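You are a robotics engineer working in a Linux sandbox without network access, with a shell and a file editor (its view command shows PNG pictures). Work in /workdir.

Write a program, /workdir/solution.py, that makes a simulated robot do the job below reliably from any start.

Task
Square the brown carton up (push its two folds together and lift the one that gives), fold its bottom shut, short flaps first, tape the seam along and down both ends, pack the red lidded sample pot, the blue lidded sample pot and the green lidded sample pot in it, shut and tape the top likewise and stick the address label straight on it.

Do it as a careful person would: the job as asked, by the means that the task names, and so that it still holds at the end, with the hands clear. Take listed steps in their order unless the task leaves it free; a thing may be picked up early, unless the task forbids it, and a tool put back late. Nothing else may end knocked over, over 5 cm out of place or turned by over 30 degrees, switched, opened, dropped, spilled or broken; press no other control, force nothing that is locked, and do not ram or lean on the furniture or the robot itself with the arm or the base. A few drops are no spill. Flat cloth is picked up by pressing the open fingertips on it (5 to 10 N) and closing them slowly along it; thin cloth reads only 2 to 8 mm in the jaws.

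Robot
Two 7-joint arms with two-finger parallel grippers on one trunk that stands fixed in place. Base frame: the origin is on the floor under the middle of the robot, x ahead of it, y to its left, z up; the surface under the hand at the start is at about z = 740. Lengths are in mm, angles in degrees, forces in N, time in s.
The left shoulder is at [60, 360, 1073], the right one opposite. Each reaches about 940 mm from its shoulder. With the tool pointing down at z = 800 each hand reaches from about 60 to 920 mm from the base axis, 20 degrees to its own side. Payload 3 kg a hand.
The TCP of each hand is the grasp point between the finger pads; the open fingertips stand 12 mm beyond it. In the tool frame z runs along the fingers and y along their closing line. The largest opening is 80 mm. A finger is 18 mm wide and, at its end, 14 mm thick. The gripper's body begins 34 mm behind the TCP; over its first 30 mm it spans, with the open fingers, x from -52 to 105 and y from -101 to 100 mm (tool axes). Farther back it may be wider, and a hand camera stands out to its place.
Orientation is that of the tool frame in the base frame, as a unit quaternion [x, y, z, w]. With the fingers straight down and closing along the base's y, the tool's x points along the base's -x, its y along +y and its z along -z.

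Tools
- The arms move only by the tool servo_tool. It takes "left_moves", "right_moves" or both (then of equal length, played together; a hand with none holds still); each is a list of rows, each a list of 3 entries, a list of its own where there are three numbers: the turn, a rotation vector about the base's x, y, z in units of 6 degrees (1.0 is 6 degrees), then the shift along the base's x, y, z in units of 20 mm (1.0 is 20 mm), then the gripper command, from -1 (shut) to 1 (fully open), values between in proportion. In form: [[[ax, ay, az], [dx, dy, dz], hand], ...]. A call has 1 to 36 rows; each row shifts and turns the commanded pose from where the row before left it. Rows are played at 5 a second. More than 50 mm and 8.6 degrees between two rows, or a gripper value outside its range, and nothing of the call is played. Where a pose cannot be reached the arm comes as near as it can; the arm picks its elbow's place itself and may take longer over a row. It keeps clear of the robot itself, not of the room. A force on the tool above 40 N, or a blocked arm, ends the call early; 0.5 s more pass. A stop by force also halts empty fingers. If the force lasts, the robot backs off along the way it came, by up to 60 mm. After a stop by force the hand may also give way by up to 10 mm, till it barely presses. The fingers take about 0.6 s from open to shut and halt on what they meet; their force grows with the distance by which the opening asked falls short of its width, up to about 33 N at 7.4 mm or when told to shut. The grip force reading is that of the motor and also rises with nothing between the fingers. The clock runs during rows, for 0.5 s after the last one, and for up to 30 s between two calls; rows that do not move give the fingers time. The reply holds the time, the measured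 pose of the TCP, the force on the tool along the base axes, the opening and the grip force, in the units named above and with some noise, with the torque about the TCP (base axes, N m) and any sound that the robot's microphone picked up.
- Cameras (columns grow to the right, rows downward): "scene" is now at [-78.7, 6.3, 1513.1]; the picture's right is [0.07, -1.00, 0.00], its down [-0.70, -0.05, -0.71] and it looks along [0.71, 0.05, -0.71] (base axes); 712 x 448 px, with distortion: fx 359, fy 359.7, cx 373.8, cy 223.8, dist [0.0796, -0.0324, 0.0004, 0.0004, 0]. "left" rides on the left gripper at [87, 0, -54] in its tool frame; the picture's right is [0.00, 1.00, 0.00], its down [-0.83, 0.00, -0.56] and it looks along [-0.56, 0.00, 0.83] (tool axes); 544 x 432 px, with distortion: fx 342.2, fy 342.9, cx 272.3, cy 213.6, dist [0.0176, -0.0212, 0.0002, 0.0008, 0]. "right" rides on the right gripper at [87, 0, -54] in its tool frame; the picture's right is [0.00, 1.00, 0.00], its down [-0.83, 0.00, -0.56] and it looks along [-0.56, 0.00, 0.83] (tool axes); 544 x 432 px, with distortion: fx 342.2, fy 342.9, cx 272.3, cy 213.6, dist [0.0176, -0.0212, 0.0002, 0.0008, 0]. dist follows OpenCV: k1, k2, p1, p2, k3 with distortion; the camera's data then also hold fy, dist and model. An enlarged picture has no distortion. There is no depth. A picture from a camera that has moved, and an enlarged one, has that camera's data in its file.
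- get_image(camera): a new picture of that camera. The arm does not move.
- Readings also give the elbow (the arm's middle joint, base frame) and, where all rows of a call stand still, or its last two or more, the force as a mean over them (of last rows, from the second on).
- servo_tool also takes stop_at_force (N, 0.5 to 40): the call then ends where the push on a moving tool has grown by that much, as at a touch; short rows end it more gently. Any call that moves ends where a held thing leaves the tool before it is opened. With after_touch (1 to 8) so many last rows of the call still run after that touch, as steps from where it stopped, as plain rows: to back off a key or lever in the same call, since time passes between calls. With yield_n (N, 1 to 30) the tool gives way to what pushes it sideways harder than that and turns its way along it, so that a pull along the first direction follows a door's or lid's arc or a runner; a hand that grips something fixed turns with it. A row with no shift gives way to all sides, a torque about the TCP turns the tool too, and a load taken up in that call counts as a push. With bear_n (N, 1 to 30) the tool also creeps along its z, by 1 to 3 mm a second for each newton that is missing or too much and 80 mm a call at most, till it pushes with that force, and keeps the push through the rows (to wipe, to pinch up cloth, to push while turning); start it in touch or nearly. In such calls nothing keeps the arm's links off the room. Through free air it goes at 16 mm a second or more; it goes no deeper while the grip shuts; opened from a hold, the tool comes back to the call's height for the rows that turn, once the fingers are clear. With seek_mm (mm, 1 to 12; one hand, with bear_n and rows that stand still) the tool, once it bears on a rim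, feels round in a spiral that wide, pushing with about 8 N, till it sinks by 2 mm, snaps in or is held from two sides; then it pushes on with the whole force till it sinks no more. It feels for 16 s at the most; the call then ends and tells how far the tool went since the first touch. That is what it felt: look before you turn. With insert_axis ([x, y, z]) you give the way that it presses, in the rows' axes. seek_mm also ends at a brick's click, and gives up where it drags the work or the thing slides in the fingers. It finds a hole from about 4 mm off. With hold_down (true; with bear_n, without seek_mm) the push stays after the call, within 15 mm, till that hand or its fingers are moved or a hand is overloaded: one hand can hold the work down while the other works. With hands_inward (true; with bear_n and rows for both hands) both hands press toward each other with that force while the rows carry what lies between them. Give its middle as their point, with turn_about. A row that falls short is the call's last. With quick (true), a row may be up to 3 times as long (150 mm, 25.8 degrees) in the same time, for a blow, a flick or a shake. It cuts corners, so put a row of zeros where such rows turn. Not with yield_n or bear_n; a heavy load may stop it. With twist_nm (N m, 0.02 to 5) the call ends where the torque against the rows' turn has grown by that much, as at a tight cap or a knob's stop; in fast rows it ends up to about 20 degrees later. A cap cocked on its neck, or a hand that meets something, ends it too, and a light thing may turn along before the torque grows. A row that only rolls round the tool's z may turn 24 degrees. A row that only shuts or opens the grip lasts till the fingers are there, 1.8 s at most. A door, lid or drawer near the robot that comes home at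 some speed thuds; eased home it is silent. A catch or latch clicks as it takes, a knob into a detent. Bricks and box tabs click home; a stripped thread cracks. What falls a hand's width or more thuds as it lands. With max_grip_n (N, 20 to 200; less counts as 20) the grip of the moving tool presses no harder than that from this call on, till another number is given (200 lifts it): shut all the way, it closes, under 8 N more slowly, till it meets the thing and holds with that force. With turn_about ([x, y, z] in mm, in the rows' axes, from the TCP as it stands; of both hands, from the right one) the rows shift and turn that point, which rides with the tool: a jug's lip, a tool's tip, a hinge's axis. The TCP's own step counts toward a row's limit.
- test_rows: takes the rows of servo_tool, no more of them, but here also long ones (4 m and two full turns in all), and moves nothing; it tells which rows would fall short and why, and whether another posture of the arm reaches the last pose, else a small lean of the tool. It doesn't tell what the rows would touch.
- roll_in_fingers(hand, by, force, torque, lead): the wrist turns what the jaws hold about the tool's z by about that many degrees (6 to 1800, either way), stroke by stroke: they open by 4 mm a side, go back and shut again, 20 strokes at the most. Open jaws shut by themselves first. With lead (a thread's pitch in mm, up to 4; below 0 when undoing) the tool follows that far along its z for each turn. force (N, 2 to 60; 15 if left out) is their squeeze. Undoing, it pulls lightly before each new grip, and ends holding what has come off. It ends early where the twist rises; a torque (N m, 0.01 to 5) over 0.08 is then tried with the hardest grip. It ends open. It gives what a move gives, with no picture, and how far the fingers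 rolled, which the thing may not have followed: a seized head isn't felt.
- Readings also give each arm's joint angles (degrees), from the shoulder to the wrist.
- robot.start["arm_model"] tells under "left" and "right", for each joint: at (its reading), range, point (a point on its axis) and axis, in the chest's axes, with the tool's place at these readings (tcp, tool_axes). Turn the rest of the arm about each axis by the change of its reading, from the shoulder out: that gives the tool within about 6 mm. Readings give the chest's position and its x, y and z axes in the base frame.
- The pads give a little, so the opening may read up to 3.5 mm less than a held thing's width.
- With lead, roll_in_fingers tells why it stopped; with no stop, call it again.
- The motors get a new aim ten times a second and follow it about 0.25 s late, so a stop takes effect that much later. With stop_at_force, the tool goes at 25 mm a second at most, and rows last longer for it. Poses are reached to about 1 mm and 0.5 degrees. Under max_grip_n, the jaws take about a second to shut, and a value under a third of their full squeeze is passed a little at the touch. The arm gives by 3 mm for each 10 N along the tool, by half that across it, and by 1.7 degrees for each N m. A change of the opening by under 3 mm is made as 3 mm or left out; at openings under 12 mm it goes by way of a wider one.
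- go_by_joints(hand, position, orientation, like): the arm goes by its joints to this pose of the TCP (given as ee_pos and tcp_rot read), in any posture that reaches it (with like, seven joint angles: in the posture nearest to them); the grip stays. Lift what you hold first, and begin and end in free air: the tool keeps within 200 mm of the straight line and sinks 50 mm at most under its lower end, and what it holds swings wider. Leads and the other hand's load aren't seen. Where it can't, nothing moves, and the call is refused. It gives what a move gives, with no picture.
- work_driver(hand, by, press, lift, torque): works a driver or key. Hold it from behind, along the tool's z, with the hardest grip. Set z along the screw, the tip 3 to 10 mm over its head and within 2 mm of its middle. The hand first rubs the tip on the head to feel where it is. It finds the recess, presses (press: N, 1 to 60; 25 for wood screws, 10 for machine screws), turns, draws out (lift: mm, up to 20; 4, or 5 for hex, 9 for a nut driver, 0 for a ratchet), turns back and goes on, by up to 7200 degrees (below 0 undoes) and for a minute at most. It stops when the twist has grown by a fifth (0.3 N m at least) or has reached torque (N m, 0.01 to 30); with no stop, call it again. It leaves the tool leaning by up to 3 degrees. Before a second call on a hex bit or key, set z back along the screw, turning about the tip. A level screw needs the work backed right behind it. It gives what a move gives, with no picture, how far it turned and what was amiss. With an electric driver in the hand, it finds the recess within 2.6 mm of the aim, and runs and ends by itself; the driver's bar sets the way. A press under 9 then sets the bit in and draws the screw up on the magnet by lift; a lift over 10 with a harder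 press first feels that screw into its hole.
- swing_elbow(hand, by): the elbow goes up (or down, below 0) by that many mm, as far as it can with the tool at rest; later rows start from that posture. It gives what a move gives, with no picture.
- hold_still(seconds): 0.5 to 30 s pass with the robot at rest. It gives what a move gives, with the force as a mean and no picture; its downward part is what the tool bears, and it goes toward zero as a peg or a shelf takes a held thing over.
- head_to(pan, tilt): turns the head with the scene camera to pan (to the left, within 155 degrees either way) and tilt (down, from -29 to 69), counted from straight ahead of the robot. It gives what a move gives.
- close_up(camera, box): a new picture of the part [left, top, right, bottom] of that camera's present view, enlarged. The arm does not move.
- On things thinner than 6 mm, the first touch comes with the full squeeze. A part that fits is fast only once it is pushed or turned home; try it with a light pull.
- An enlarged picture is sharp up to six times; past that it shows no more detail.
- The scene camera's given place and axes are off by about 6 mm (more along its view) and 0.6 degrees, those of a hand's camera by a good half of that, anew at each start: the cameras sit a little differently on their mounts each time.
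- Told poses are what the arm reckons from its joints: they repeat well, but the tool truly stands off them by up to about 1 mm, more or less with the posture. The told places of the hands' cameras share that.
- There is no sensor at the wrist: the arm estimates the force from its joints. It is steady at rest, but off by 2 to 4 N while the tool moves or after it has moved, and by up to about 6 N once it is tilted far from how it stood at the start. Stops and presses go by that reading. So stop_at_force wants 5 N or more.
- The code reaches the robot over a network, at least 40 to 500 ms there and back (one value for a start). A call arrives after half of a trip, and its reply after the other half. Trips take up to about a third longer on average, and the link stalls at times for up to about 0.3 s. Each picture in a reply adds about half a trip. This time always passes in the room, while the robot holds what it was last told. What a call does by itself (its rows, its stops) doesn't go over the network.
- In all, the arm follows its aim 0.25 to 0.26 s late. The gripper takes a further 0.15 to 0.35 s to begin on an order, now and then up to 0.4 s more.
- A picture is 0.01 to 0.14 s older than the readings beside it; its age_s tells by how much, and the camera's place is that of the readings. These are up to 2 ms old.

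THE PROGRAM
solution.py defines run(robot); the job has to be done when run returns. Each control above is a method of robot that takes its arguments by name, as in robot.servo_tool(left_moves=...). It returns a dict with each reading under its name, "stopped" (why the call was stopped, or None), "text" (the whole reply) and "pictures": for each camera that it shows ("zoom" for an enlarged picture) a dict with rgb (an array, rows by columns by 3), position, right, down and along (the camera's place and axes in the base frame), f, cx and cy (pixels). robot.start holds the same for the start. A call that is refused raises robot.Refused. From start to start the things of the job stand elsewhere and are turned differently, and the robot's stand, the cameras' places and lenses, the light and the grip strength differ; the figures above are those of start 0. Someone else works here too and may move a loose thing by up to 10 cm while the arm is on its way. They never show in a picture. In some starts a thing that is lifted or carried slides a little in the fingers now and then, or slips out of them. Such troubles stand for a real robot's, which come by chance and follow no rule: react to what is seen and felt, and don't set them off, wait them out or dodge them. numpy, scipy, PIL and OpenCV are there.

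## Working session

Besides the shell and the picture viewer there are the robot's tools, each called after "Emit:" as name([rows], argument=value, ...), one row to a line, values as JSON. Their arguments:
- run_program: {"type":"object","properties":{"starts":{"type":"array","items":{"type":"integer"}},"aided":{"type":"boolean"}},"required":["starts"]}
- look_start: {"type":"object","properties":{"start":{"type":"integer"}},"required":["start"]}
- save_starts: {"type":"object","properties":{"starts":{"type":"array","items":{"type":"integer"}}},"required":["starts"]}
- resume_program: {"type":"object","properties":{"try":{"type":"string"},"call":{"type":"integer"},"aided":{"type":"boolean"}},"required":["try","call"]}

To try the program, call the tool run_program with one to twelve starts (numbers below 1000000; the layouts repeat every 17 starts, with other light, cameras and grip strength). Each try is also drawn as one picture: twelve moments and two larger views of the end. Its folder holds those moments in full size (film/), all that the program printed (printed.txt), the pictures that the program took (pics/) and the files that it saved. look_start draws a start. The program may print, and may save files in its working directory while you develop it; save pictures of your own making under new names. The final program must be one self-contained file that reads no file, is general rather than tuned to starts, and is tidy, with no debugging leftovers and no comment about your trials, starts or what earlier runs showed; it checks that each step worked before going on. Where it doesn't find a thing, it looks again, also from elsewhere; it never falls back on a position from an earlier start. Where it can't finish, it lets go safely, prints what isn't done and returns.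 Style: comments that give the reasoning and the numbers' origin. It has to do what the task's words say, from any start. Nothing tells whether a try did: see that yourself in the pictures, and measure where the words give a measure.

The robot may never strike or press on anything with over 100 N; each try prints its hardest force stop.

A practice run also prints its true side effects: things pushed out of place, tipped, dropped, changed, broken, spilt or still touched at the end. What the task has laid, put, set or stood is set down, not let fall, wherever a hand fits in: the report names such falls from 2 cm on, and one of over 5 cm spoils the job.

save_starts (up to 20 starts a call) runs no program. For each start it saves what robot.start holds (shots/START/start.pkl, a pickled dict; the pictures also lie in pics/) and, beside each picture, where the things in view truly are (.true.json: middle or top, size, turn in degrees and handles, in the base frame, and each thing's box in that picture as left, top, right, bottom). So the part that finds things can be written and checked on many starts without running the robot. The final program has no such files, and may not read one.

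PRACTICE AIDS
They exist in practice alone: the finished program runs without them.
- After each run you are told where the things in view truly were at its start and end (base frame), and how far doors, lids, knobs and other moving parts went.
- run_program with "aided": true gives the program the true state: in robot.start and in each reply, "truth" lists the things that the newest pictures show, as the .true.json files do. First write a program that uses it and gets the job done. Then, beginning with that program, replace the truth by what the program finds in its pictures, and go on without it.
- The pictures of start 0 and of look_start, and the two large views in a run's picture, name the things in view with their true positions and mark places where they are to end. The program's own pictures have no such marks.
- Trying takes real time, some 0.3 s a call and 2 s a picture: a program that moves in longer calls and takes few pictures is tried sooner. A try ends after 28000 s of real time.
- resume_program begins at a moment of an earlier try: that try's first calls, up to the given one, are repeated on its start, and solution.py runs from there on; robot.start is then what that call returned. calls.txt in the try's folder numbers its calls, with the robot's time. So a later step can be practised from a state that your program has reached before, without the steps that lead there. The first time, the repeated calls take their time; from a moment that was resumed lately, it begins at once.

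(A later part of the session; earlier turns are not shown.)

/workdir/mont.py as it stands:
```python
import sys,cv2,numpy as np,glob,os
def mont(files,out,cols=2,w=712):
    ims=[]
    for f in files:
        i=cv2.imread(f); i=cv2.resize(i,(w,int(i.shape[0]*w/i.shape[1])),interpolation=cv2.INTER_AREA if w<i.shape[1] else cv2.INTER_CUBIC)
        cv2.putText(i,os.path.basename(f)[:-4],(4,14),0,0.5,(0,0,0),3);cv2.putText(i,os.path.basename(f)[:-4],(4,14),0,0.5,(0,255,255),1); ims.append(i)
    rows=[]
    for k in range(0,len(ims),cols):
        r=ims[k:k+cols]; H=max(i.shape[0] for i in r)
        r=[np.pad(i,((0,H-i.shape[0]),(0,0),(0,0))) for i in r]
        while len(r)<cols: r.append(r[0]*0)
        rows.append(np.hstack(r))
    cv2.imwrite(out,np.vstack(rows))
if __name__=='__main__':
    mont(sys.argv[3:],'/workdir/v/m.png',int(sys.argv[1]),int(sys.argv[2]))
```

View /workdir/v/m1.png

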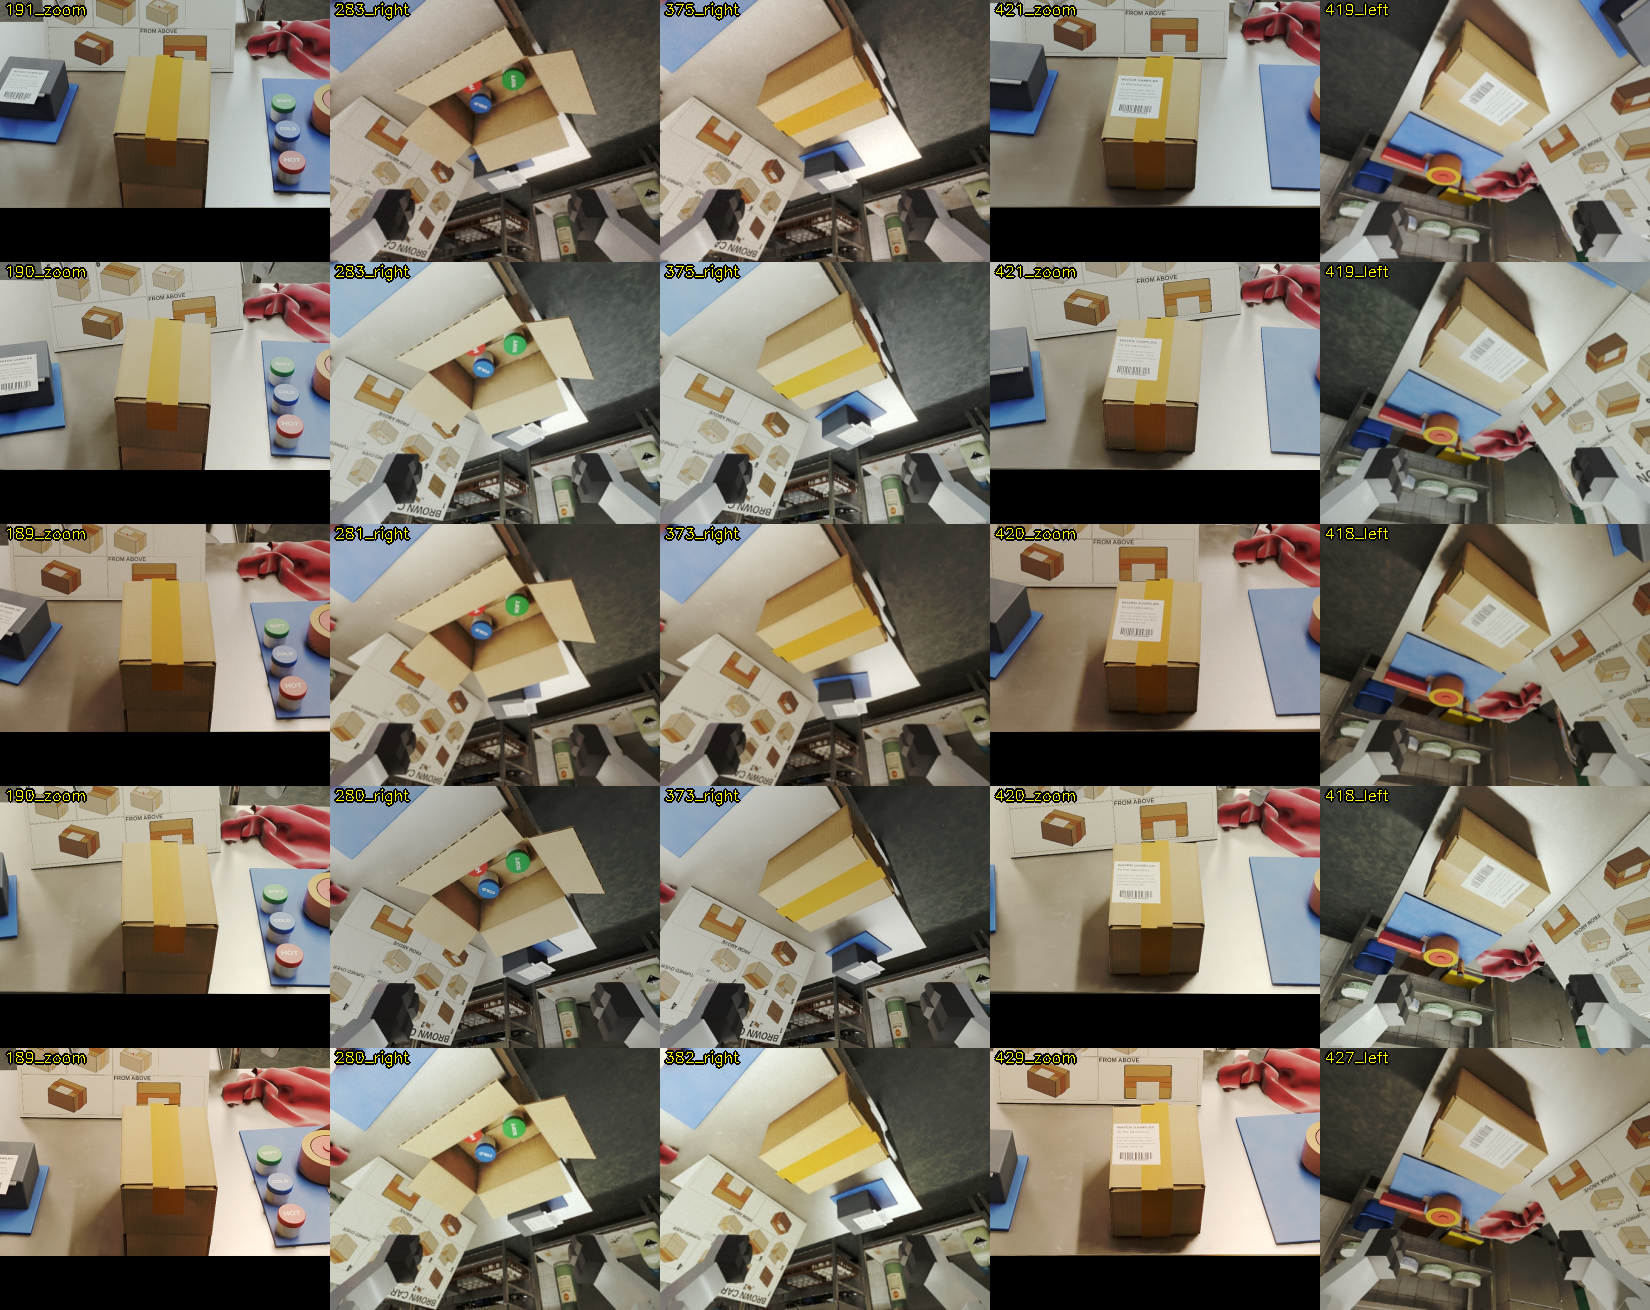

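View /workdir/v/m2.png

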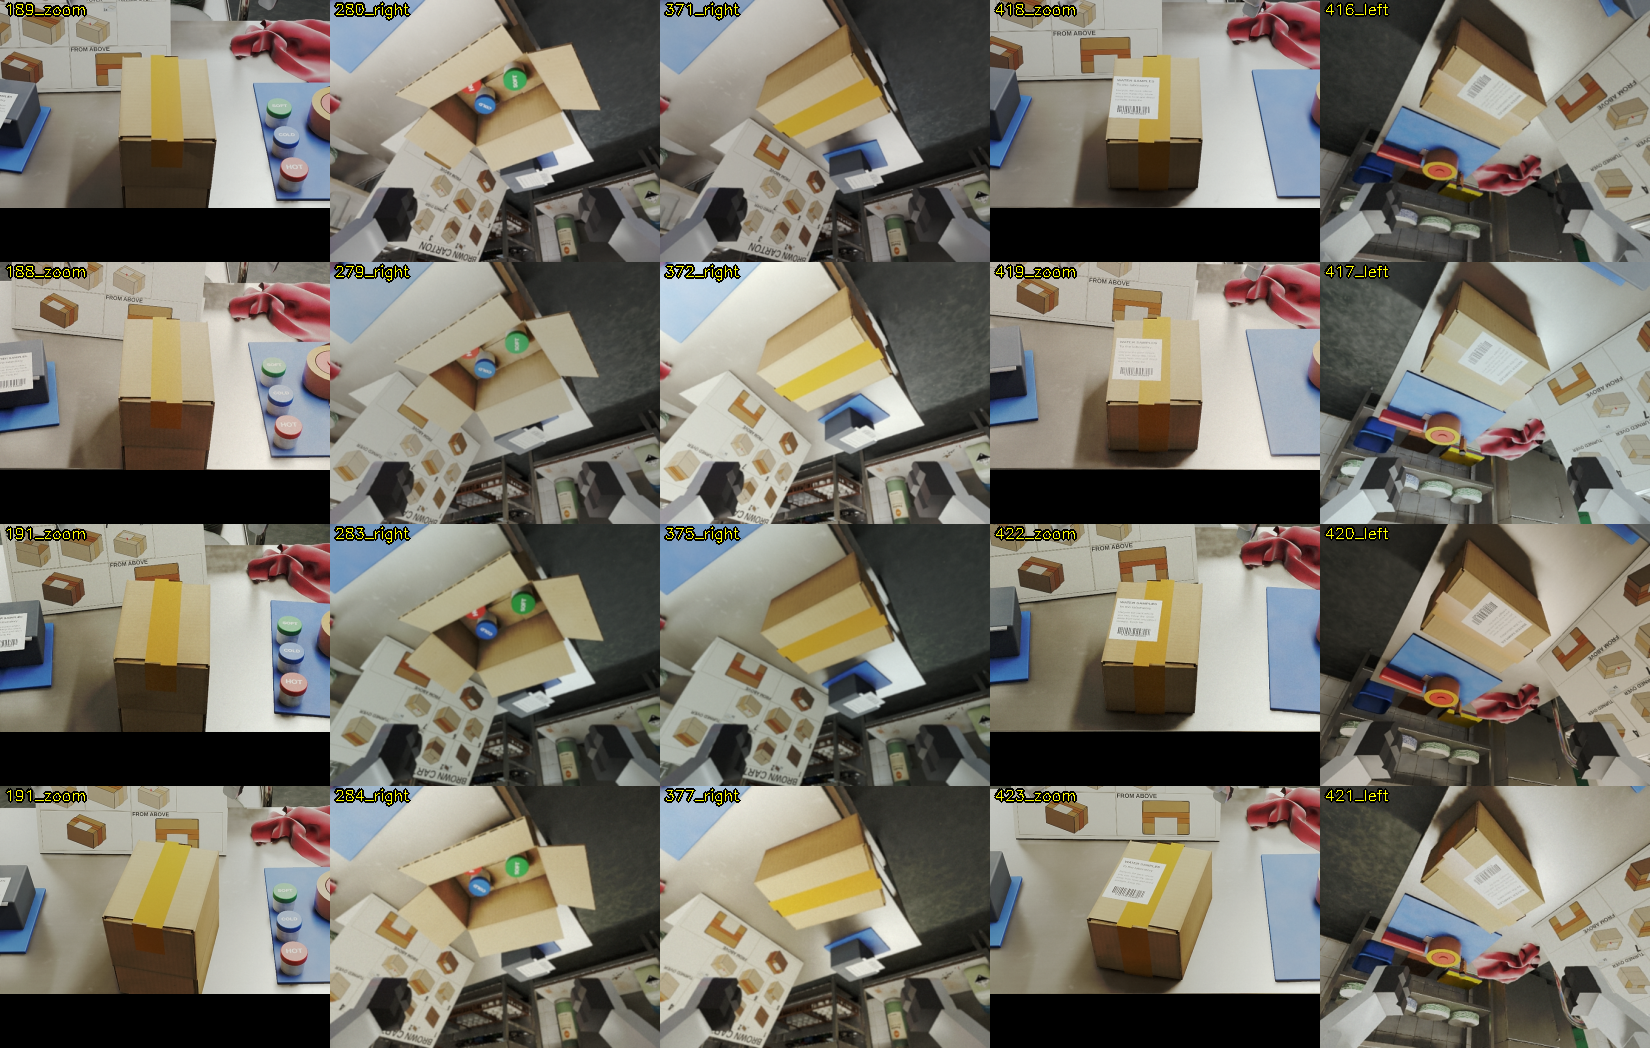

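```bash
cd /workdir && for r in runs/137_start*; do echo "== $r"; cat $r/printed.txt; done; ls runs/137_start98/pics | grep png | tail -60
```

```text
== runs/137_start100
The tape lies within 0 mm of the seam.
The tape lies within 0 mm of the seam.
The label lies 0 degrees off the line of the carton.
Done.
== runs/137_start101
The tape lies within 0 mm of the seam.
The tape lies within 1 mm of the seam.
The label lies 0 degrees off the line of the carton.
Done.
== runs/137_start102
The tape lies within 0 mm of the seam.
The tape lies within 0 mm of the seam.
The label lies 0 degrees off the line of the carton.
Done.
== runs/137_start103
The tape lies within 2 mm of the seam.
The tape lies within 0 mm of the seam.
The label lies 0 degrees off the line of the carton.
Done.
== runs/137_start106
The tape lies within 0 mm of the seam.
The tape lies within 0 mm of the seam.
The label lies 0 degrees off the line of the carton.
Done.
== runs/137_start95
The tape lies within 1 mm of the seam.
The tape lies within 1 mm of the seam.
The label lies 0 degrees off the line of the carton.
Done.
== runs/137_start96
The tape lies within 1 mm of the seam.
The tape lies within 1 mm of the seam.
The label lies 0 degrees off the line of the carton.
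Done.
== runs/137_start97
The tape lies within 1 mm of the seam.
The tape lies within 0 mm of the seam.
The label lies 0 degrees off the line of the carton.
Done.
== runs/137_start98
The tape lies within 0 mm of the seam.
Trying again: the tape does not run along the seam from wall to wall in one piece.
The tape lies within 1 mm of the seam.
The label lies 0 degrees off the line of the carton.
Done.
== runs/137_start99
The tape lies within 0 mm of the seam.
The tape lies within 0 mm of the seam.
The label lies 0 degrees off the line of the carton.
Done.
255_right.png
257_right.png
261_zoom.png
270_right.png
272_right.png
276_zoom.png
285_left.png
286_right.png
287_zoom.png
288_left.png
289_right.png
290_zoom.png
302_left.png
303_right.png
304_zoom.png
311_right.png
312_zoom.png
315_right.png
321_left.png
322_zoom.png
324_left.png
332_right.png
333_zoom.png
335_right.png
338_right.png
340_right.png
347_zoom.png
369_zoom.png
385_zoom.png
395_left.png
396_right.png
397_zoom.png
405_left.png
406_zoom.png
408_left.png
415_right.png
416_zoom.png
418_right.png
421_right.png
423_right.png
430_zoom.png
451_zoom.png
462_left.png
463_right.png
464_zoom.png
465_left.png
466_right.png
467_zoom.png
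471_left.png
473_left.png
476_left.png
484_right.png
499_left.png
500_right.png
501_zoom.png
503_left.png
504_right.png
510_left.png
511_right.png
512_zoom.png
```

```bash
cd /workdir && python3 -c "
from mont import mont
d='runs/137_start98/pics/'
mont([d+f+'.png' for f in ['289_right','347_zoom','369_zoom','385_zoom','395_left','396_right','397_zoom','430_zoom','451_zoom','465_left','466_right','467_zoom','510_left','511_right','512_zoom']],'v/m.png',3,540)"; grep -n "Trying again\|in one piece" -n solution.py
```

```text
869:                print(f'Trying again: {trouble}.')
977:            print(f'Trying again: the {name} is not in the hand.')
1457:            raise Failed('the tape does not run along the seam from wall to wall in one piece')
```

View /workdir/v/m.png

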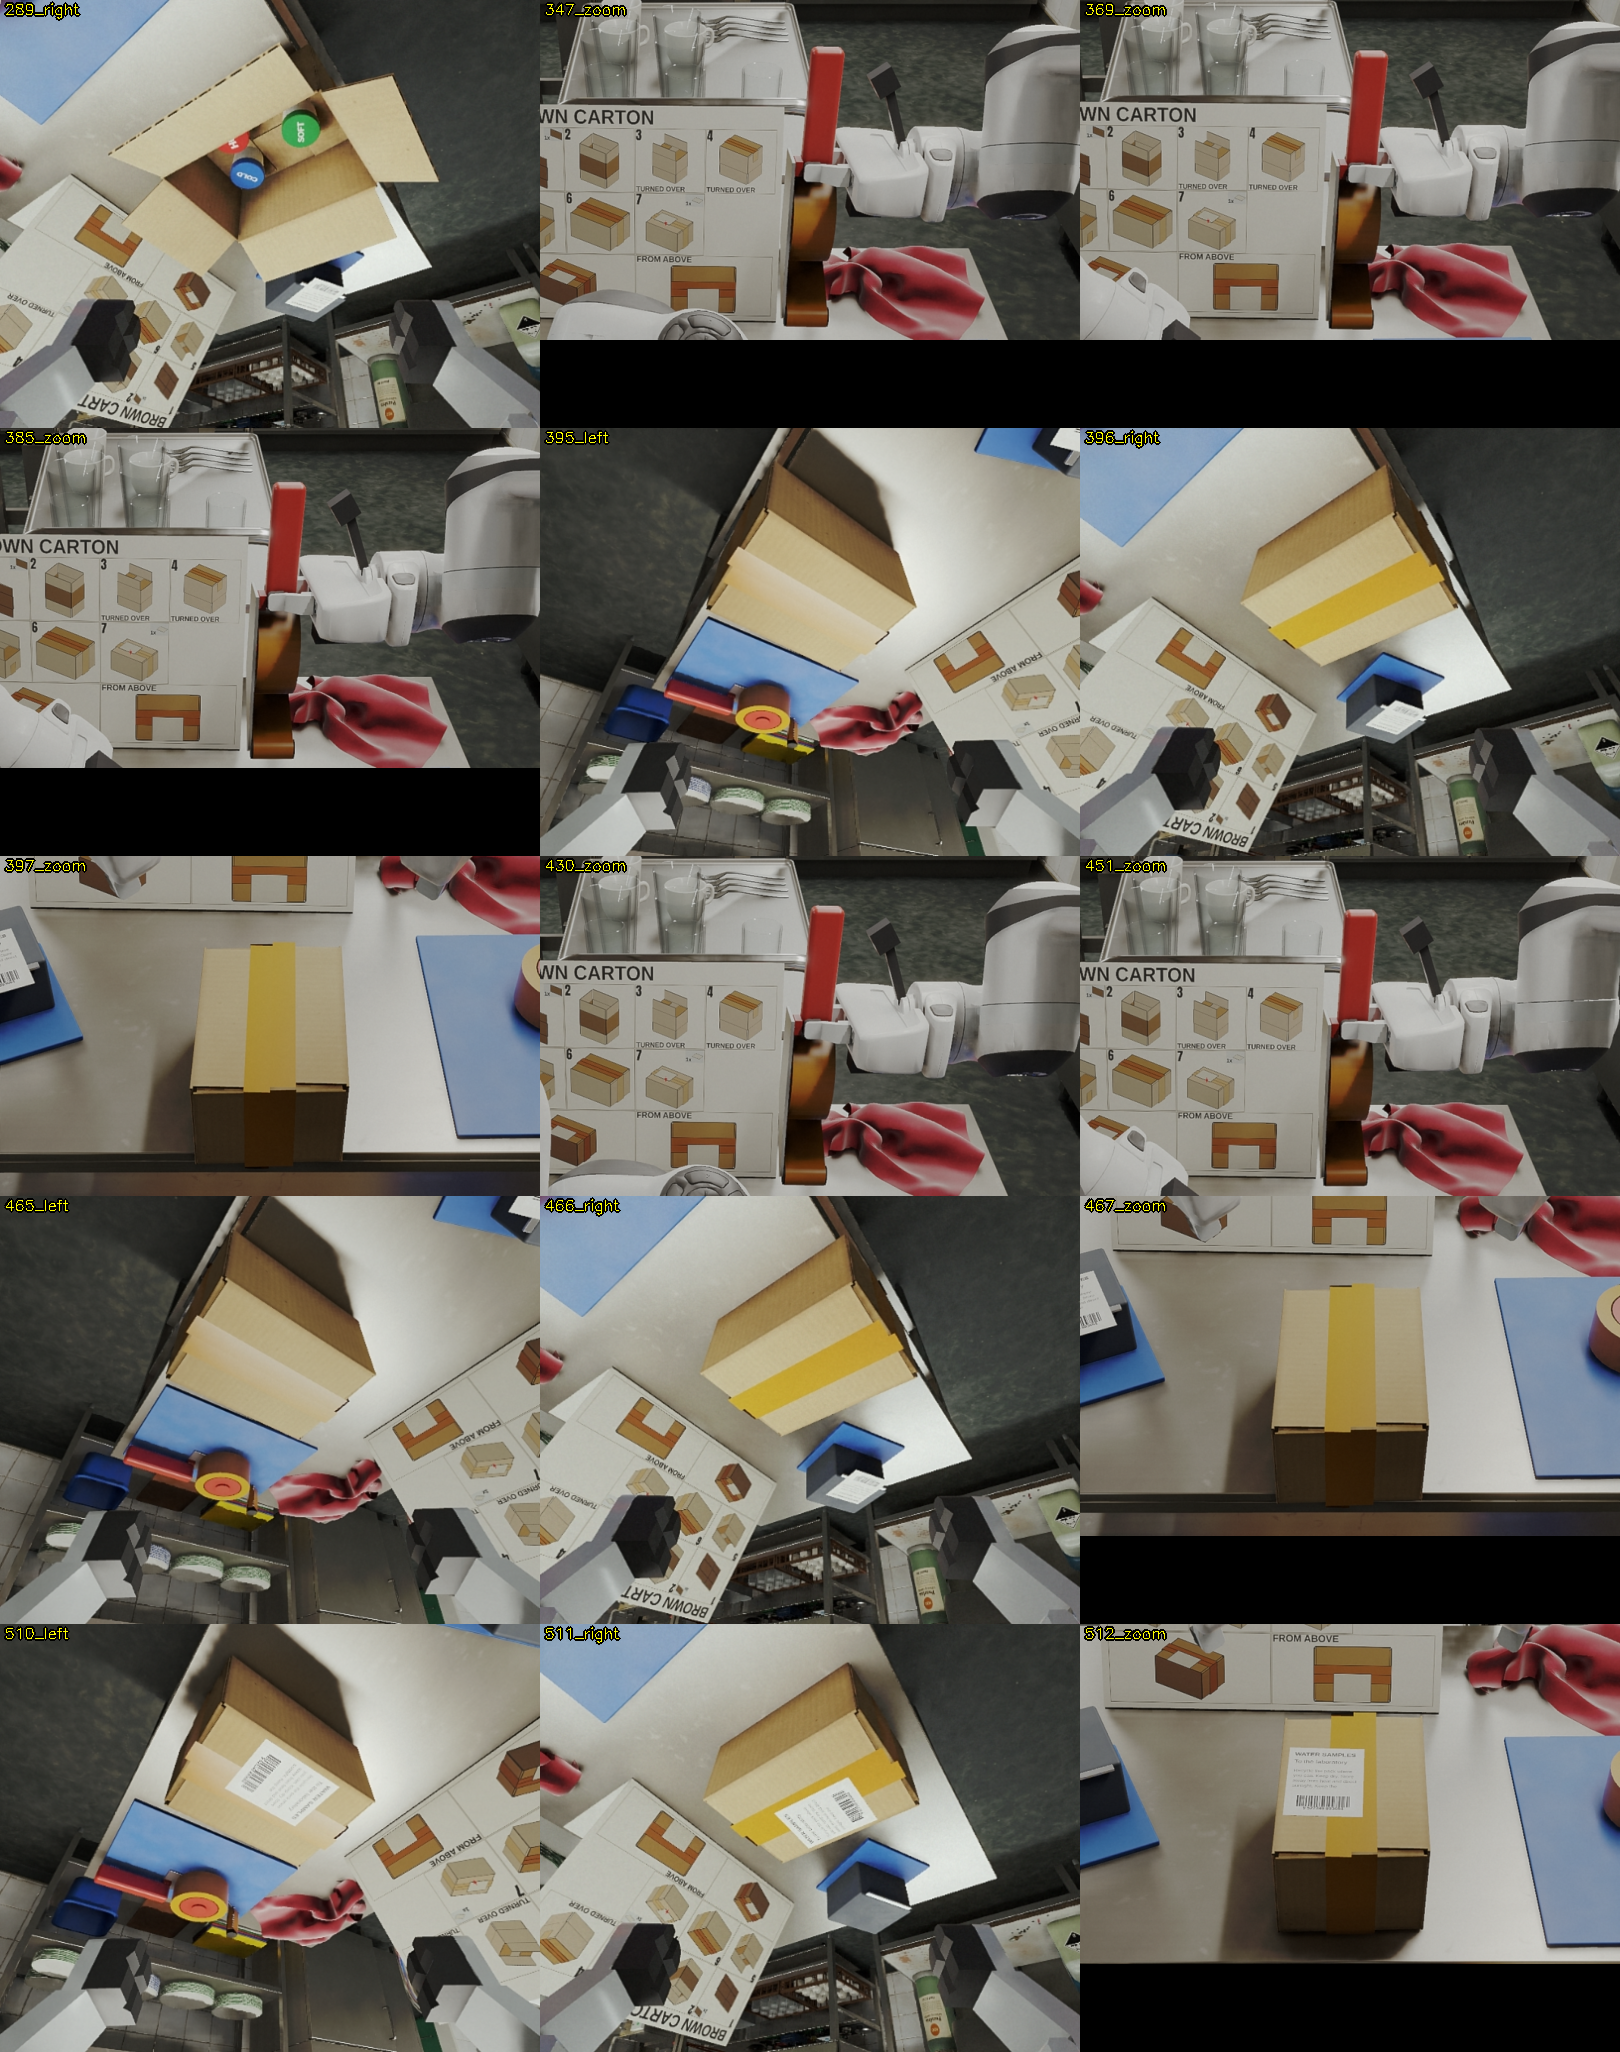

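```bash
cd /workdir && sed -n 1285,1500p solution.py
```

```text
        arms.both(pose, [(41 * sind(a) - 55, 41 * cosd(a) + 1) for a in steps(0, 88, 8)])
        arms.both(pose, [(-14, -22), (-24, -41), (-38, -42)], step=5)
        arms.both(pose, [(-24, -41), (-14, -22), (-16, 10), (-25, 95)], step=12)
        arms.both(pose, [(-70, 150)])
        carton = self.look(replace(self.carton, far=SHUT, near=SHUT), flaps=('far', 'near'))
        require(min(carton.far, carton.near) > 70, 'a short flap stayed up')
        self.carton = replace(carton, far=SHUT, near=SHUT)

    @staticmethod
    def end_pose(frame, side, length, z, gap, lean):
        """The left hand at the far end or the right one at the near end, its inner pad at that length."""
        return frame.tips((side * (length + gap / 2), 0, z), leaning(side, lean, -side * Y), gap)

    def splay(self):
        """Bends all four top flaps far outward, so that they stay out of the gripper's way. Opposite flaps
        are pushed together, which keeps the light carton in its place."""
        arms, frame = self.arms, self.top_frame()
        crease = SHORT_CREASE - LONG_CREASE

        def long(side, angle, off=0.0, up=0.0):
            y = HALF_W + 52 * sind(angle) - CARD / 2 * cosd(angle)
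            z = 52 * cosd(angle) + CARD / 2 * sind(angle)
            corner = np.interp(angle, [125, 155], [-FINGER, FINGER])
            return frame.tips((0, side * (y + off), z + up), leaning(side, 50, -side * Y), 50, x=corner)

        def short(side, length, z):
            return self.end_pose(frame, side, length, z + FINGER * sind(20), 44, 20)

        self.expected = replace(self.carton, far=-54.0, near=-54.0, left=-64.0, right=-64.0)
        arms.both(long, [(0, 60, 110), (0, 20, 70), (0, -18, 30)])
        arms.both(long, [(0, -20, 0)], step=10)
        arms.both(long, steps(0, 126, 6))
        arms.both(long, list(steps(120, 40, 10)) + [(30, 30, 50)])
        arms.both(short, [(93, 150), (93, 85)])
        arms.both(short, [(93, 36)], step=12)
        arms.both(short, [(HALF_L + 38 * sind(a) - CARD / 2 * cosd(a), crease + 38 * cosd(a) + CARD / 2 * sind(a))
                          for a in steps(0, 90, 9)])
        arms.both(short, [(139, -16)], step=5)
        arms.both(short, [(139, 0), (130, 35), (115, 130)], step=15)
        self.park()
        carton = self.look(self.expected, flaps=FLAPS)
        require(max(getattr(carton, name) for name in FLAPS) < -40, 'a top flap stayed up')

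    def fold_top_ends(self):
        """Brings the short flaps up by their rims and folds them in, as deep as the pots allow."""
        arms, frame = self.arms, self.top_frame()
        crease, start = SHORT_CREASE - LONG_CREASE, min(self.carton.far, self.carton.near, 0)

        def pose(side, length, z, lean=12):
            # The jaws open as the flap folds, which keeps the two grippers' bodies apart.
            gap = np.clip(2 * (102 - length), 0, 80)
            return self.end_pose(frame, side, length + THICK, z + FINGER * sind(lean), gap, lean)

        def rim(side, angle, off=0.0, up=0.0):
            return pose(side, HALF_L - FLAP * sind(angle) + 3 + off, crease + FLAP * cosd(angle) - 15 + up,
                        np.interp(angle, [-50, 0], [28, 15]))

        self.expected = replace(self.carton, far=69.0, near=69.0)
        arms.move(**{hand: shifted(rim(side, start, -20, 130), side * 130 * Y) for hand, side in SIDE.items()})
        arms.both(rim, [(start, -10, 90), (start, 8, 35)])
        arms.both(rim, [(start, 8)], step=15)
        arms.both(rim, steps(start, 0, 5))
        arms.both(pose, [(HALF_L - 40 * sind(a), crease + np.interp(a, [0, 45], [54, 40]) * cosd(a) + 1)
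                         for a in steps(0, 88, 6)])
        arms.both(pose, [(62, crease - 27)], step=5)
        arms.both(pose, [(62, 10), (62, 110)], step=12)
        self.park()
        carton = self.look(self.expected, flaps=('far', 'near'))
        require(min(carton.far, carton.near) > 50, 'a short flap stayed up')

    def long_flap(self, side, angle, along, off=0.0, up=0.0):
        """The pose that holds a long flap at an angle. A flap that leans out is pushed by its rim. From
        upright on, the fingertips roll on one spot of its face, since sliding would drag the carton."""
        lean = np.interp(angle, [-25, 20, 70], [0, 40, 50])
        on_rim = np.interp(angle, [-20, 0], [1, 0])
        corner = np.interp(angle + lean, [85, 95], [-FINGER, FINGER])
        reach = np.interp(angle, [-20, 0, 20], [FLAP, 56, 51 - corner])
        y = HALF_W - reach * sind(angle) + CARD / 2 * cosd(angle)
        z = reach * cosd(angle) + CARD / 2 * sind(angle) - 15 * on_rim
        return self.top_frame().tips((along, side * (y + off), z + up), leaning(side, lean, side * Y), 36, x=corner)

    def shut_together(self):
        """Folds both long flaps at once near the far end, where a short flap lies under the fingers."""
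        arms, start = self.arms, min(self.carton.left, self.carton.right)

        def pose(side, angle, off=0.0, up=0.0):
            return self.long_flap(side, angle, 62, off, up)

        arms.both(pose, [(start, 70, 130), (start, 30, 30)])
        arms.both(pose, [(start, 15 * cosd(start), 15 * sind(start))], step=15)
        arms.both(pose, steps(start, SHUT, 5))
        arms.move(right=pose(-1, SHUT, 0, -5), left=pose(1, SHUT), step=5)
        return 62

    def shut_in_turn(self):
        """The short top flaps spring half open: the right hand keeps both down till the left flap covers them."""
        arms, frame, left = self.arms, self.top_frame(), self.carton.left

        def keep(z, y=-48):
            return frame.tips((0, y, z + SHORT_CREASE - LONG_CREASE + CARD / 2), leaning(-1, 12, -Y), 80, x=FINGER)

        def flap(side, angle, off=0.0, up=0.0):
            return self.long_flap(side, angle, -30 if side > 0 else 62, off, up)

        arms.move(left=flap(1, left, 50, 190), right=keep(200, -130))
        arms.move(left=flap(1, left, 10, 40), right=keep(60))
        arms.move(left=flap(1, left, 10), right=keep(-4), step=6)
        arms.move(left=[flap(1, a) for a in steps(left, SHUT, 5)] + [flap(1, SHUT, 0, -6)])
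        arms.move(right=[keep(30, -58), keep(120, -110)], step=20)
        carton = self.look(replace(self.carton, far=SHUT, near=SHUT, left=SHUT), ['right'], ['right'])
        arms.move(right=[flap(-1, carton.right, 30, 150), flap(-1, carton.right, 10, 50)])
        arms.move(right=flap(-1, carton.right, 10), step=15)
        arms.move(right=[flap(-1, a) for a in steps(carton.right, SHUT, 5)] + [flap(-1, SHUT, 0, -5)])
        return -30

    def hold_seam(self, along):
        """The left hand leaves its flap and takes over both at the near end, which frees the right hand."""
        arms = self.arms

        def pose(y, z, gap):
            return self.top_frame().tips((-70, y, z + CARD / 2), rot(Y, -30) @ DOWN, gap, x=FINGER)

        arms.move(left=[self.long_flap(1, a, along) for a in (70, 50, 30)] + [self.long_flap(1, 20, along, 40, 70)])
        self.look(replace(self.carton, **{**ALL_SHUT, 'left': 40.0}), ['left'], ['left'])
        arms.move(left=[shifted(pose(150, 190, 80), 30 * X), pose(35, 110, 80)])
        arms.move(left=pose(35, 58, 80), step=20)
        arms.move(left=[pose(5, 38, 80), pose(0, 22, 60), pose(0, 5, 50), pose(0, -8, 50)], step=6)
        arms.move(right=self.long_flap(-1, SHUT, 62, 40, 60), step=15)
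        arms.nudge('right', vec(-30, -80, 80))
        carton = self.look(replace(self.carton, **ALL_SHUT), ['right'], ['left', 'right'])
        require(min(carton.left, carton.right) > 60, 'a long flap stayed open')     # it would spring back to 45

    def hold_side(self):
        """The left hand moves out of the gun's way, onto the left flap beside the tape."""
        arms, frame, start = self.arms, self.top_frame(), self.arms.aim['left']

        def pose(off, z):
            return frame.tips((0, 52 + off, z + CARD / 2), leaning(1, 45, Y), 80, x=FINGER)

        arms.move(left=shifted(start, 40 * Z), step=10)
        arms.move(left=[shifted(start, vec(0, 160, 80)), pose(70, 50), pose(0, 12)])
        arms.move(left=pose(0, -8), step=6)

    # ---- tape

    def seal(self):
        """Shuts the long flaps and tapes them. They hold if both edges of the strip are seen to lie level,
        since a flap that sprang open would take its edge up with it."""
        if not self.strip_laid:
            self.hold_seam(self.shut_in_turn() if self.carton.right < -20 else self.shut_together())
            self.tape()
        self.strip_laid = False
        carton = self.carton = replace(self.look(replace(self.carton, **ALL_SHUT)), **ALL_SHUT)
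        seam = Tape(carton.x, carton.y, carton.yaw, CREASE_Z[carton.rests_on] + CARD / 2)
        strip = self.eyes.find([seam], self.eyes.take(SIDE, carton.middle()), 0, 6)
        require(strip, 'the tape does not hold the flaps')
        aside = max(abs(seam.frame().local(strip.frame().point(end, 0, 0))[1]) for end in (-HALF_L, HALF_L))
        require(aside < TAPE_ASIDE, 'the tape lies beside the seam')
        print(f'The tape lies within {aside:.0f} mm of the seam.')

    def tape(self):
        """Tapes the seam while the left hand holds the carton, a second time if the first strip is in doubt."""
        arms, hold = self.arms, self.arms.aim['left']
        self.fetch_gun()
        arms.move(left=hold, right=self.gun_pose(115, 40, -10))
        arms.nudge('left', -np.clip((16 - arms.force('left')[2]) / STIFFNESS, 0, 4) * Z)
        require(arms.force('left')[2] > 10, 'the left hand does not hold the carton against the pull of the tape')
        for halfway in (self.hold_side, lambda: None):
            self.strip_laid = self.lay_strip(halfway)
            if self.inspect_gun() < TAPE_ASIDE and self.strip_laid:
                break
        else:
            raise Failed('the tape does not run along the seam from wall to wall in one piece')
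        self.return_gun()
        arms.nudge('left', vec(0, 20, 40), step=15)
        self.park()

    def gun_pose(self, x, z, lean, frame=None):
        """The roller's axle at x and z from the middle of the seam, the handle leaning toward the robot."""
        frame = frame or self.top_frame()
        gun = frame.R @ rot(-Y, lean) @ np.column_stack([-Z, X, -Y])
        return self.gun.correct(Pose(frame.point(x, 0, z + CARD / 2) - gun @ ROLLER, gun @ DOWN))

    def pick_gun(self):
        def grip_of(gun):
            rest = gun.frame(gun.foot + HANDLE_HEIGHT - 2)
            return Pose(rest.point(GUN_GRIP, 0, 0), rest.R @ DOWN, 44)

        self.park('right')
        # The head's weight twists the grip with 0.3 N m, nearly all that weak jaws hold: no jerk on top of it.
        return self.pick('tape gun', grip_of, 21.8, np.r_[np.cumsum(steps(4, 20, 2)), 170])

    def fetch_gun(self):
        for _ in range(3):
            grip = self.pick_gun()
            self.gun, self.release = Held(0, 0, 0, self.loose['tape gun'], grip), self.return_gun
            self.arms.move(right=Pose(vec(650, grip.p[1] + 60, self.gun_pose(0, 40, 0).p[2])), step=20)
            self.inspect_gun()
            if max(-self.gun.x, self.gun.y) < 10:       # else the pads are too far back, or half off the handle
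                return
            self.return_gun()
        raise Failed('the tape gun does not stay in the fingers')

    def inspect_gun(self):
        """Held upright and to the right of the scene camera, where the hand does not hide it, the gun shows
        how it sits in the fingers. Returns how far its roller has slid across the seam since the last time."""
        aside = Frame((STATION_X, -145, self.top_frame().origin[2]), 0)
        self.arms.move(right=self.gun_pose(115, 40, -10, aside), step=20)
        before = replace(self.gun, hand=self.arms.aim['right'])
        views = self.eyes.take((), before.hand.p, 260)
        seen = self.eyes.in_hand(before, views, range(-66, 7, 6), range(-6, 25, 6))
        require(seen, 'the tape gun sits badly in the hand')
        self.gun, roller = seen, DOWN.T @ ROLLER
        return abs((seen.place_of(roller) - before.place_of(roller)) @ self.top_frame().R[:, 1])

    def return_gun(self):
```

```bash
cd /workdir && sed -n '340,470p' runs/137_start98/calls.txt | cut -c1-260
```

```text
340 857.0 s servo_tool
341 862.1 s servo_tool
342 864.5 s servo_tool
343 865.8 s servo_tool
344 868.2 s servo_tool
345 873.5 s servo_tool
346 878.1 s go_by_joints
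347 880.5 s servo_tool
348 880.8 s get_image
349 881.1 s get_image
350 881.6 s close_up
351 900.6 s servo_tool
352 902.0 s servo_tool
353 903.2 s servo_tool
354 905.0 s servo_tool
355 907.0 s servo_tool
356 909.1 s servo_tool
357 909.3 s get_image
358 909.7 s close_up
359 912.0 s servo_tool
360 912.2 s get_image
361 920.0 s servo_tool
362 921.3 s servo_tool
363 925.4 s servo_tool
364 927.4 s servo_tool
365 928.7 s servo_tool
366 930.8 s servo_tool
367 931.0 s get_image
368 931.4 s close_up
369 933.7 s servo_tool
370 933.9 s get_image
371 943.3 s servo_tool
372 945.2 s servo_tool
373 945.5 s get_image
374 947.4 s servo_tool
375 947.6 s get_image
376 950.2 s servo_tool
377 952.1 s servo_tool
378 955.5 s servo_tool
379 957.8 s servo_tool
380 961.7 s servo_tool
381 962.0 s close_up
382 966.6 s servo_tool
383 967.5 s servo_tool
384 969.6 s servo_tool
385 971.6 s servo_tool
386 973.1 s servo_tool
387 974.8 s servo_tool
388 976.4 s servo_tool
389 978.1 s servo_tool
390 979.7 s servo_tool
391 985.6 s servo_tool
392 989.7 s servo_tool
393 991.2 s servo_tool
394 996.1 s servo_tool
395 997.7 s servo_tool
396 1006.0 s servo_tool
397 1013.2 s servo_tool
398 1016.2 s servo_tool
399 1024.1 s servo_tool
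400 1027.8 s servo_tool
401 1028.1 s close_up
402 1032.8 s servo_tool
403 1038.0 s servo_tool
404 1040.8 s servo_tool
405 1042.2 s servo_tool
406 1044.5 s servo_tool
407 1045.9 s servo_tool
408 1051.0 s servo_tool
409 1055.5 s go_by_joints
410 1057.7 s go_by_joints
411 1060.1 s servo_tool
412 1060.5 s get_image
413 1060.9 s get_image
414 1061.4 s close_up
415 1063.3 s get_image
416 1063.7 s get_image
417 1064.1 s close_up
418 1068.4 s servo_tool
419 1070.2 s servo_tool
420 1070.5 s get_image
421 1072.2 s servo_tool
422 1072.4 s get_image
423 1076.8 s go_by_joints
424 1078.8 s servo_tool
425 1079.1 s get_image
426 1081.4 s servo_tool
427 1083.8 s servo_tool
428 1084.7 s servo_tool
429 1086.6 s servo_tool
430 1089.7 s servo_tool
431 1091.4 s go_by_joints
432 1096.0 s servo_tool
433 1096.2 s get_image
434 1099.9 s servo_tool
435 1103.1 s servo_tool
436 1105.3 s servo_tool
437 1107.2 s servo_tool
438 1111.0 s servo_tool
439 1112.5 s servo_tool
440 1117.5 s servo_tool
441 1122.7 s go_by_joints
442 1124.0 s servo_tool
443 1132.0 s servo_tool
444 1135.3 s servo_tool
445 1136.9 s servo_tool
446 1139.7 s servo_tool
447 1140.1 s get_image
448 1140.5 s get_image
449 1140.9 s close_up
450 1144.6 s go_by_joints
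451 1144.8 s get_image
452 1145.2 s get_image
453 1149.2 s servo_tool
454 1152.2 s servo_tool
455 1156.4 s servo_tool
456 1160.0 s servo_tool
457 1162.4 s servo_tool
458 1162.7 s get_image
459 1163.0 s get_image
460 1163.4 s close_up
461 1168.3 s servo_tool
```

```bash
cd /workdir && sed -n 1500,1680p solution.py
```

```text
    def return_gun(self):
        arms, high = self.arms, self.gun_pose(0, 70, 0).p[2]
        x, y, z = arms.aim['right'].p
        arms.move(right=[Pose(vec(x, y, max(z, high))), Pose(vec(min(x, 620), self.carton.y - 200, high))])
        self.put_back('tape gun', self.gun.correct(self.gun.grip), 250)

    def tidy_gun(self):
        """Brings the gun to its place if it has slipped out on the way back there."""
        if 'tape gun' in self.homes:
            self.put_back('tape gun', self.pick_gun(), 170)
            self.park()
            require('tape gun' not in self.homes, 'the tape gun has slipped out again')

    def lay_strip(self, halfway):
        """Rolls one strip up the far wall, along the seam and down the near wall, and pulls it off there.
        Returns whether it was heard to run off the roll (a rip every 30 mm) all the way and to part only then.

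        The roller touches a wall with its axle at x = 116 and the top at z = 12.5; the tape takes from about
        5 N on. It ends about 8 mm short of the walls' middle, to keep off the tails of the other seam."""
        arms, tail = self.arms, -42

        def roll(*points, step=5):
            arms.sounds.clear()
            arms.move(right=[self.gun_pose(*point) for point in points], step=step, turn=4)
            return set(arms.sounds)

        # A push across the gun pries weak jaws open before the tape takes. It still grows as they are pried
        # further, so it deepens till the tape is heard. That needs a moment at rest, and the roller sinks by
        # a fifth of the way that the gun gives.
        roll((126, 30, -5), (126, tail, -5), step=20)
        free_force, free_torque = arms.force('right')[2], arms.torque('right')[1]
        x, far = 108, set()
        for z, deeper in ((tail, 24), (tail + 14, 12), (tail + 28, 6)):
            for x in range(x, x - deeper - 1, -6):
                if roll(*[(x, z + (112 - x) / 5, -5)] * 3):
                    break
            far.update(arms.sounds)
            require(far, 'the tape does not take on the far wall')
        # The jaws cannot force the roller over an edge, so it goes round through the air and draws the tape
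        # after it. Held back at the far edge it would twist the wrist by -0.8 N m, against +0.4 on the top.
        top = roll((125, -10, -5), (124, 10, -15), (113, 19, -15), (101, 19, -15), (99, 8, -15), (87, 8, -15))
        require(arms.torque('right')[1] > free_torque - 0.2, 'the tape gun is caught at the far edge')
        # The push on the top, meant to be 9 N, tells better than a picture how far the gun juts from the hand.
        missing = 9 - (arms.force('right')[2] - free_force)
        self.gun = replace(self.gun, x=self.gun.x + np.clip(missing / STIFFNESS, -4, 4))
        top |= roll((87, 8, -15), (30, 8, -10))
        halfway()
        top |= roll((-50, 8, 0), (-90, 8, 0), (-100, 9, 0))
        # On the near wall the gun lies level and pushes lengthwise: a push across it would add to the
        # leverage of its own weight and pry weak jaws open.
        top |= roll((-112, 13, 0), *np.linspace((-122, 6, 20), (-124, -10, 86), 12), step=10)
        for x in (-110, -107, -104):
            near = roll((-122, -10, 86), (x, -10, 86), (x, tail, 86))
            if near:
                break
        roll((-130, tail, 60), (-140, -26, 40), (-150, -10, 20), (-140, 50, 0), (-110, 70, 0), step=10)
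        return far == top == near == {'rip'}

    # ---- pots

    def pack(self):
        """A pot that slips out over the carton lands in it, so a second try begins with a look inside."""
        inside = self.pots_inside() if 'red pot' in self.homes else set()
        self.park()
        for colour in POT_SLOTS:
            if f'{colour} pot' in self.loose and colour not in inside:
                self.pack_pot(colour)
            self.loose.pop(f'{colour} pot', None)
        self.park('right')
        require(self.pots_inside() == set(POT_SLOTS), 'a pot is not in the carton')

    def pots_inside(self):
        """The colours of the lids in the carton. One counts from 150 square mm on, which is half of what the
        rim of a pot shows that has fallen on its head."""
        carton, spacing = self.look(self.carton), 3
        level = carton.frame(CARTON_FLOOR + POT_HEIGHT / 2)
        grid = product(*(steps(-size / 2, size / 2, spacing) for size in (LENGTH, WIDTH)))
        points = np.array([level.point(x, y, 0) for x, y in grid])
        return {colour for view in self.eyes.take(SIDE, carton.middle()) for colour in POT_SLOTS
                if view.in_hue(points[view.shows(points, carton.solids())], colour) * spacing ** 2 > 150}

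    def pack_pot(self, colour):
        """Takes a pot by its lid with leaning fingers and lowers it in tilted, till its foot is 7 mm over the
        floor: the gripper is too wide to go deeper into the carton."""
        arms, name = self.arms, f'{colour} pot'
        x, y, heading, tilt, lean = POT_SLOTS[colour]
        height, drop, carry = POT_HEIGHT + TIP - 10.5, 7, 980        # the tips reach 10.5 mm down the lid
        R = leaning(1, lean, -Y)

        def grip_of(pot):
            """Turned as little as lets the open fingers down beside the pot without touching other things."""
            at = pot.frame(pot.foot + height).origin
            tips = np.array(list(product((-13, 0, 13), (-47, -30, 30, 47), [TIP])))
            turns = sorted(range(-75, 76, 15), key=abs)
            others = self.others(pot)
            blocked = [hidden(at + tips @ (rot(Z, turn) @ R).T, at + 9999 * Z, others).sum() for turn in turns]
            return Pose(at, rot(Z, turns[np.argmin(blocked)]) @ R, 58)

        def back_on_board():
            arms.move(right=Pose(vec(*arms.aim['right'].p[:2], carry)))
            self.put_back(name, grip, 190)

        arms.move(right=Pose(vec(*grip_of(self.loose[name]).p[:2], carry + 20), R))
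        grip = self.pick(name, grip_of, 47, [carry - BOARD_TOP - height])
        self.release = back_on_board
        if not self.eyes.still_there(self.carton, self.eyes.take((), self.carton.middle())):
            self.look(self.carton, ['left'])        # the gripper brushes the carton if a pot stands close to it
            self.park('left')
        frame, tilted = self.top_frame(), rot(Z, heading) @ rot(Y, tilt)
        foot = vec(x, y, drop + POT_RADIUS * abs(sind(tilt)))
        foot += rot(Z, heading) @ X * np.sign(tilt) * POT_RADIUS * (1 - cosd(tilt))
        at = frame.point(*(foot + tilted @ Z * height)) + (CARTON_FLOOR - frame.origin[2]) * Z
        arms.move(right=[Pose(vec(*at[:2], carry), frame.R @ rot(Z, heading) @ R), Pose(R=frame.R @ tilted @ R)])
        arms.move(right=Pose(at + 25 * Z), step=20)
        arms.move(right=Pose(at), step=5)
        self.release = None
        arms.move(right=Pose(gap=60))
        arms.move(right=Pose(vec(*at[:2], carry + 10)), step=20)

    # ---- label

    def dab(self, x, y, z):
        """The right hand's shut fingertips over the top, leaning away from the left hand."""
        return self.top_frame().tips((x, y, z + CARD / 2), rot(Z, 40) @ leaning(-1, 30, -Y), 0, x=FINGER)

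    def lay_label(self):
        """Pinches the label's free end, peels it up and lays it along the top, far end first. The right
        hand pins that end down, so that the label stays behind when the left one lets go."""
        arms, top = self.arms, self.top_frame()

        def pinch(frame, x, y, z, gap, dip=42):
            """Places the tip of the lower finger, which takes 14 mm of the 30 that jut out of the feeder.
            With less dip, the wrist cannot bend up far enough."""
            return frame.tips((x - LABEL_LENGTH / 2 + 14, y, z), rot(Y, dip - 90) @ down(Y), gap, y=-gap / 2)

        def poses(feeder):
            frame = feeder.frame(FEEDER_TOP)
            return [view_pose(frame.origin, feeder.yaw, 12, 300), view_pose(frame.origin, feeder.yaw, 12, 190),
                    pinch(frame, -60, 0, 6, 50)]

        def lay(x, z, gap=0):
            return held.correct(pinch(top, x, LABEL_ASIDE, z, gap, 45))

        def back_on_feeder():
            arms.nudge('left', 100 * Z)
            arms.move(left=[pinch(feeder, 10, 0, 170, 0), pinch(feeder, 0, 0, 20, 0)], step=20)
            arms.move(left=[pinch(feeder, 0, 0, 10, 30)] * 3 + [pinch(feeder, -60, 0, 20, 30)], step=10)

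        self.park()
        self.feeder = self.approach('left', self.feeder, poses, ELBOW_OUT)
        feeder = self.feeder.frame(FEEDER_TOP)
        arms.move(left=[pinch(feeder, -30, 0, -15, 34), pinch(feeder, -3, 0, -15, 34)], step=10)
        # The lower finger rises almost straight up as the jaws shut; on its own slant it would shove the feeder.
        arms.move(left=[pinch(feeder, 4 - 7 * part, 0, 11 - 26 * part, 34 * part) for part in steps(1, 0, 0.125)[1:]])
        arms.move(left=Pose(gap=0))
        self.release = back_on_feeder
        arms.move(left=pinch(feeder, 6, 0, 35, 0), step=5)
        arms.move(left=pinch(feeder, 10, 0, 170, 0), step=15)
        # In the fingers it points along them and droops by about 7 degrees.
        held = Held(0, 0, 0, self.feeder.label(), pinch(feeder, 0, 0, 0, 0, -7))
        arms.go_by_joints('left', lay(8, 150), ELBOW_OUT)
        for heading, tilt in ((150, 35), (120, 45)):
            arms.move(left=lay(8, 120), right=view_pose(top.point(-10, LABEL_ASIDE, 80), heading, tilt, 260), step=25)
            views = self.eyes.take(['right'])
            seen = self.eyes.in_hand(replace(held, hand=arms.aim['left']), views, range(-12, 13, 6), (-6, 0, 6))
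            if seen:
                break
        require(seen, 'the label is not in the hand')
        held = seen
        arms.move(left=lay(8, 70), right=self.dab(80, -110, 120), step=15)
        self.release = None
        arms.move(left=[lay(8, 36), lay(4, 25), lay(1, 19)], step=5)
        arms.move(right=self.dab(38, 12, 25), step=25)
        arms.move(right=self.dab(38, 12, -4), step=5)       # about 9 N
        arms.move(left=[lay(-3, 16, 10)] * 3 + [lay(-19, 18, 10), lay(-33, 26, 10)], step=4)
        arms.move(left=lay(-60, 90, 10), step=20)

    def press_label(self):
        """Dabs the label down from end to end, since wiping would drag the carton, and measures how it lies."""
        arms = self.arms
        self.park('left')
```

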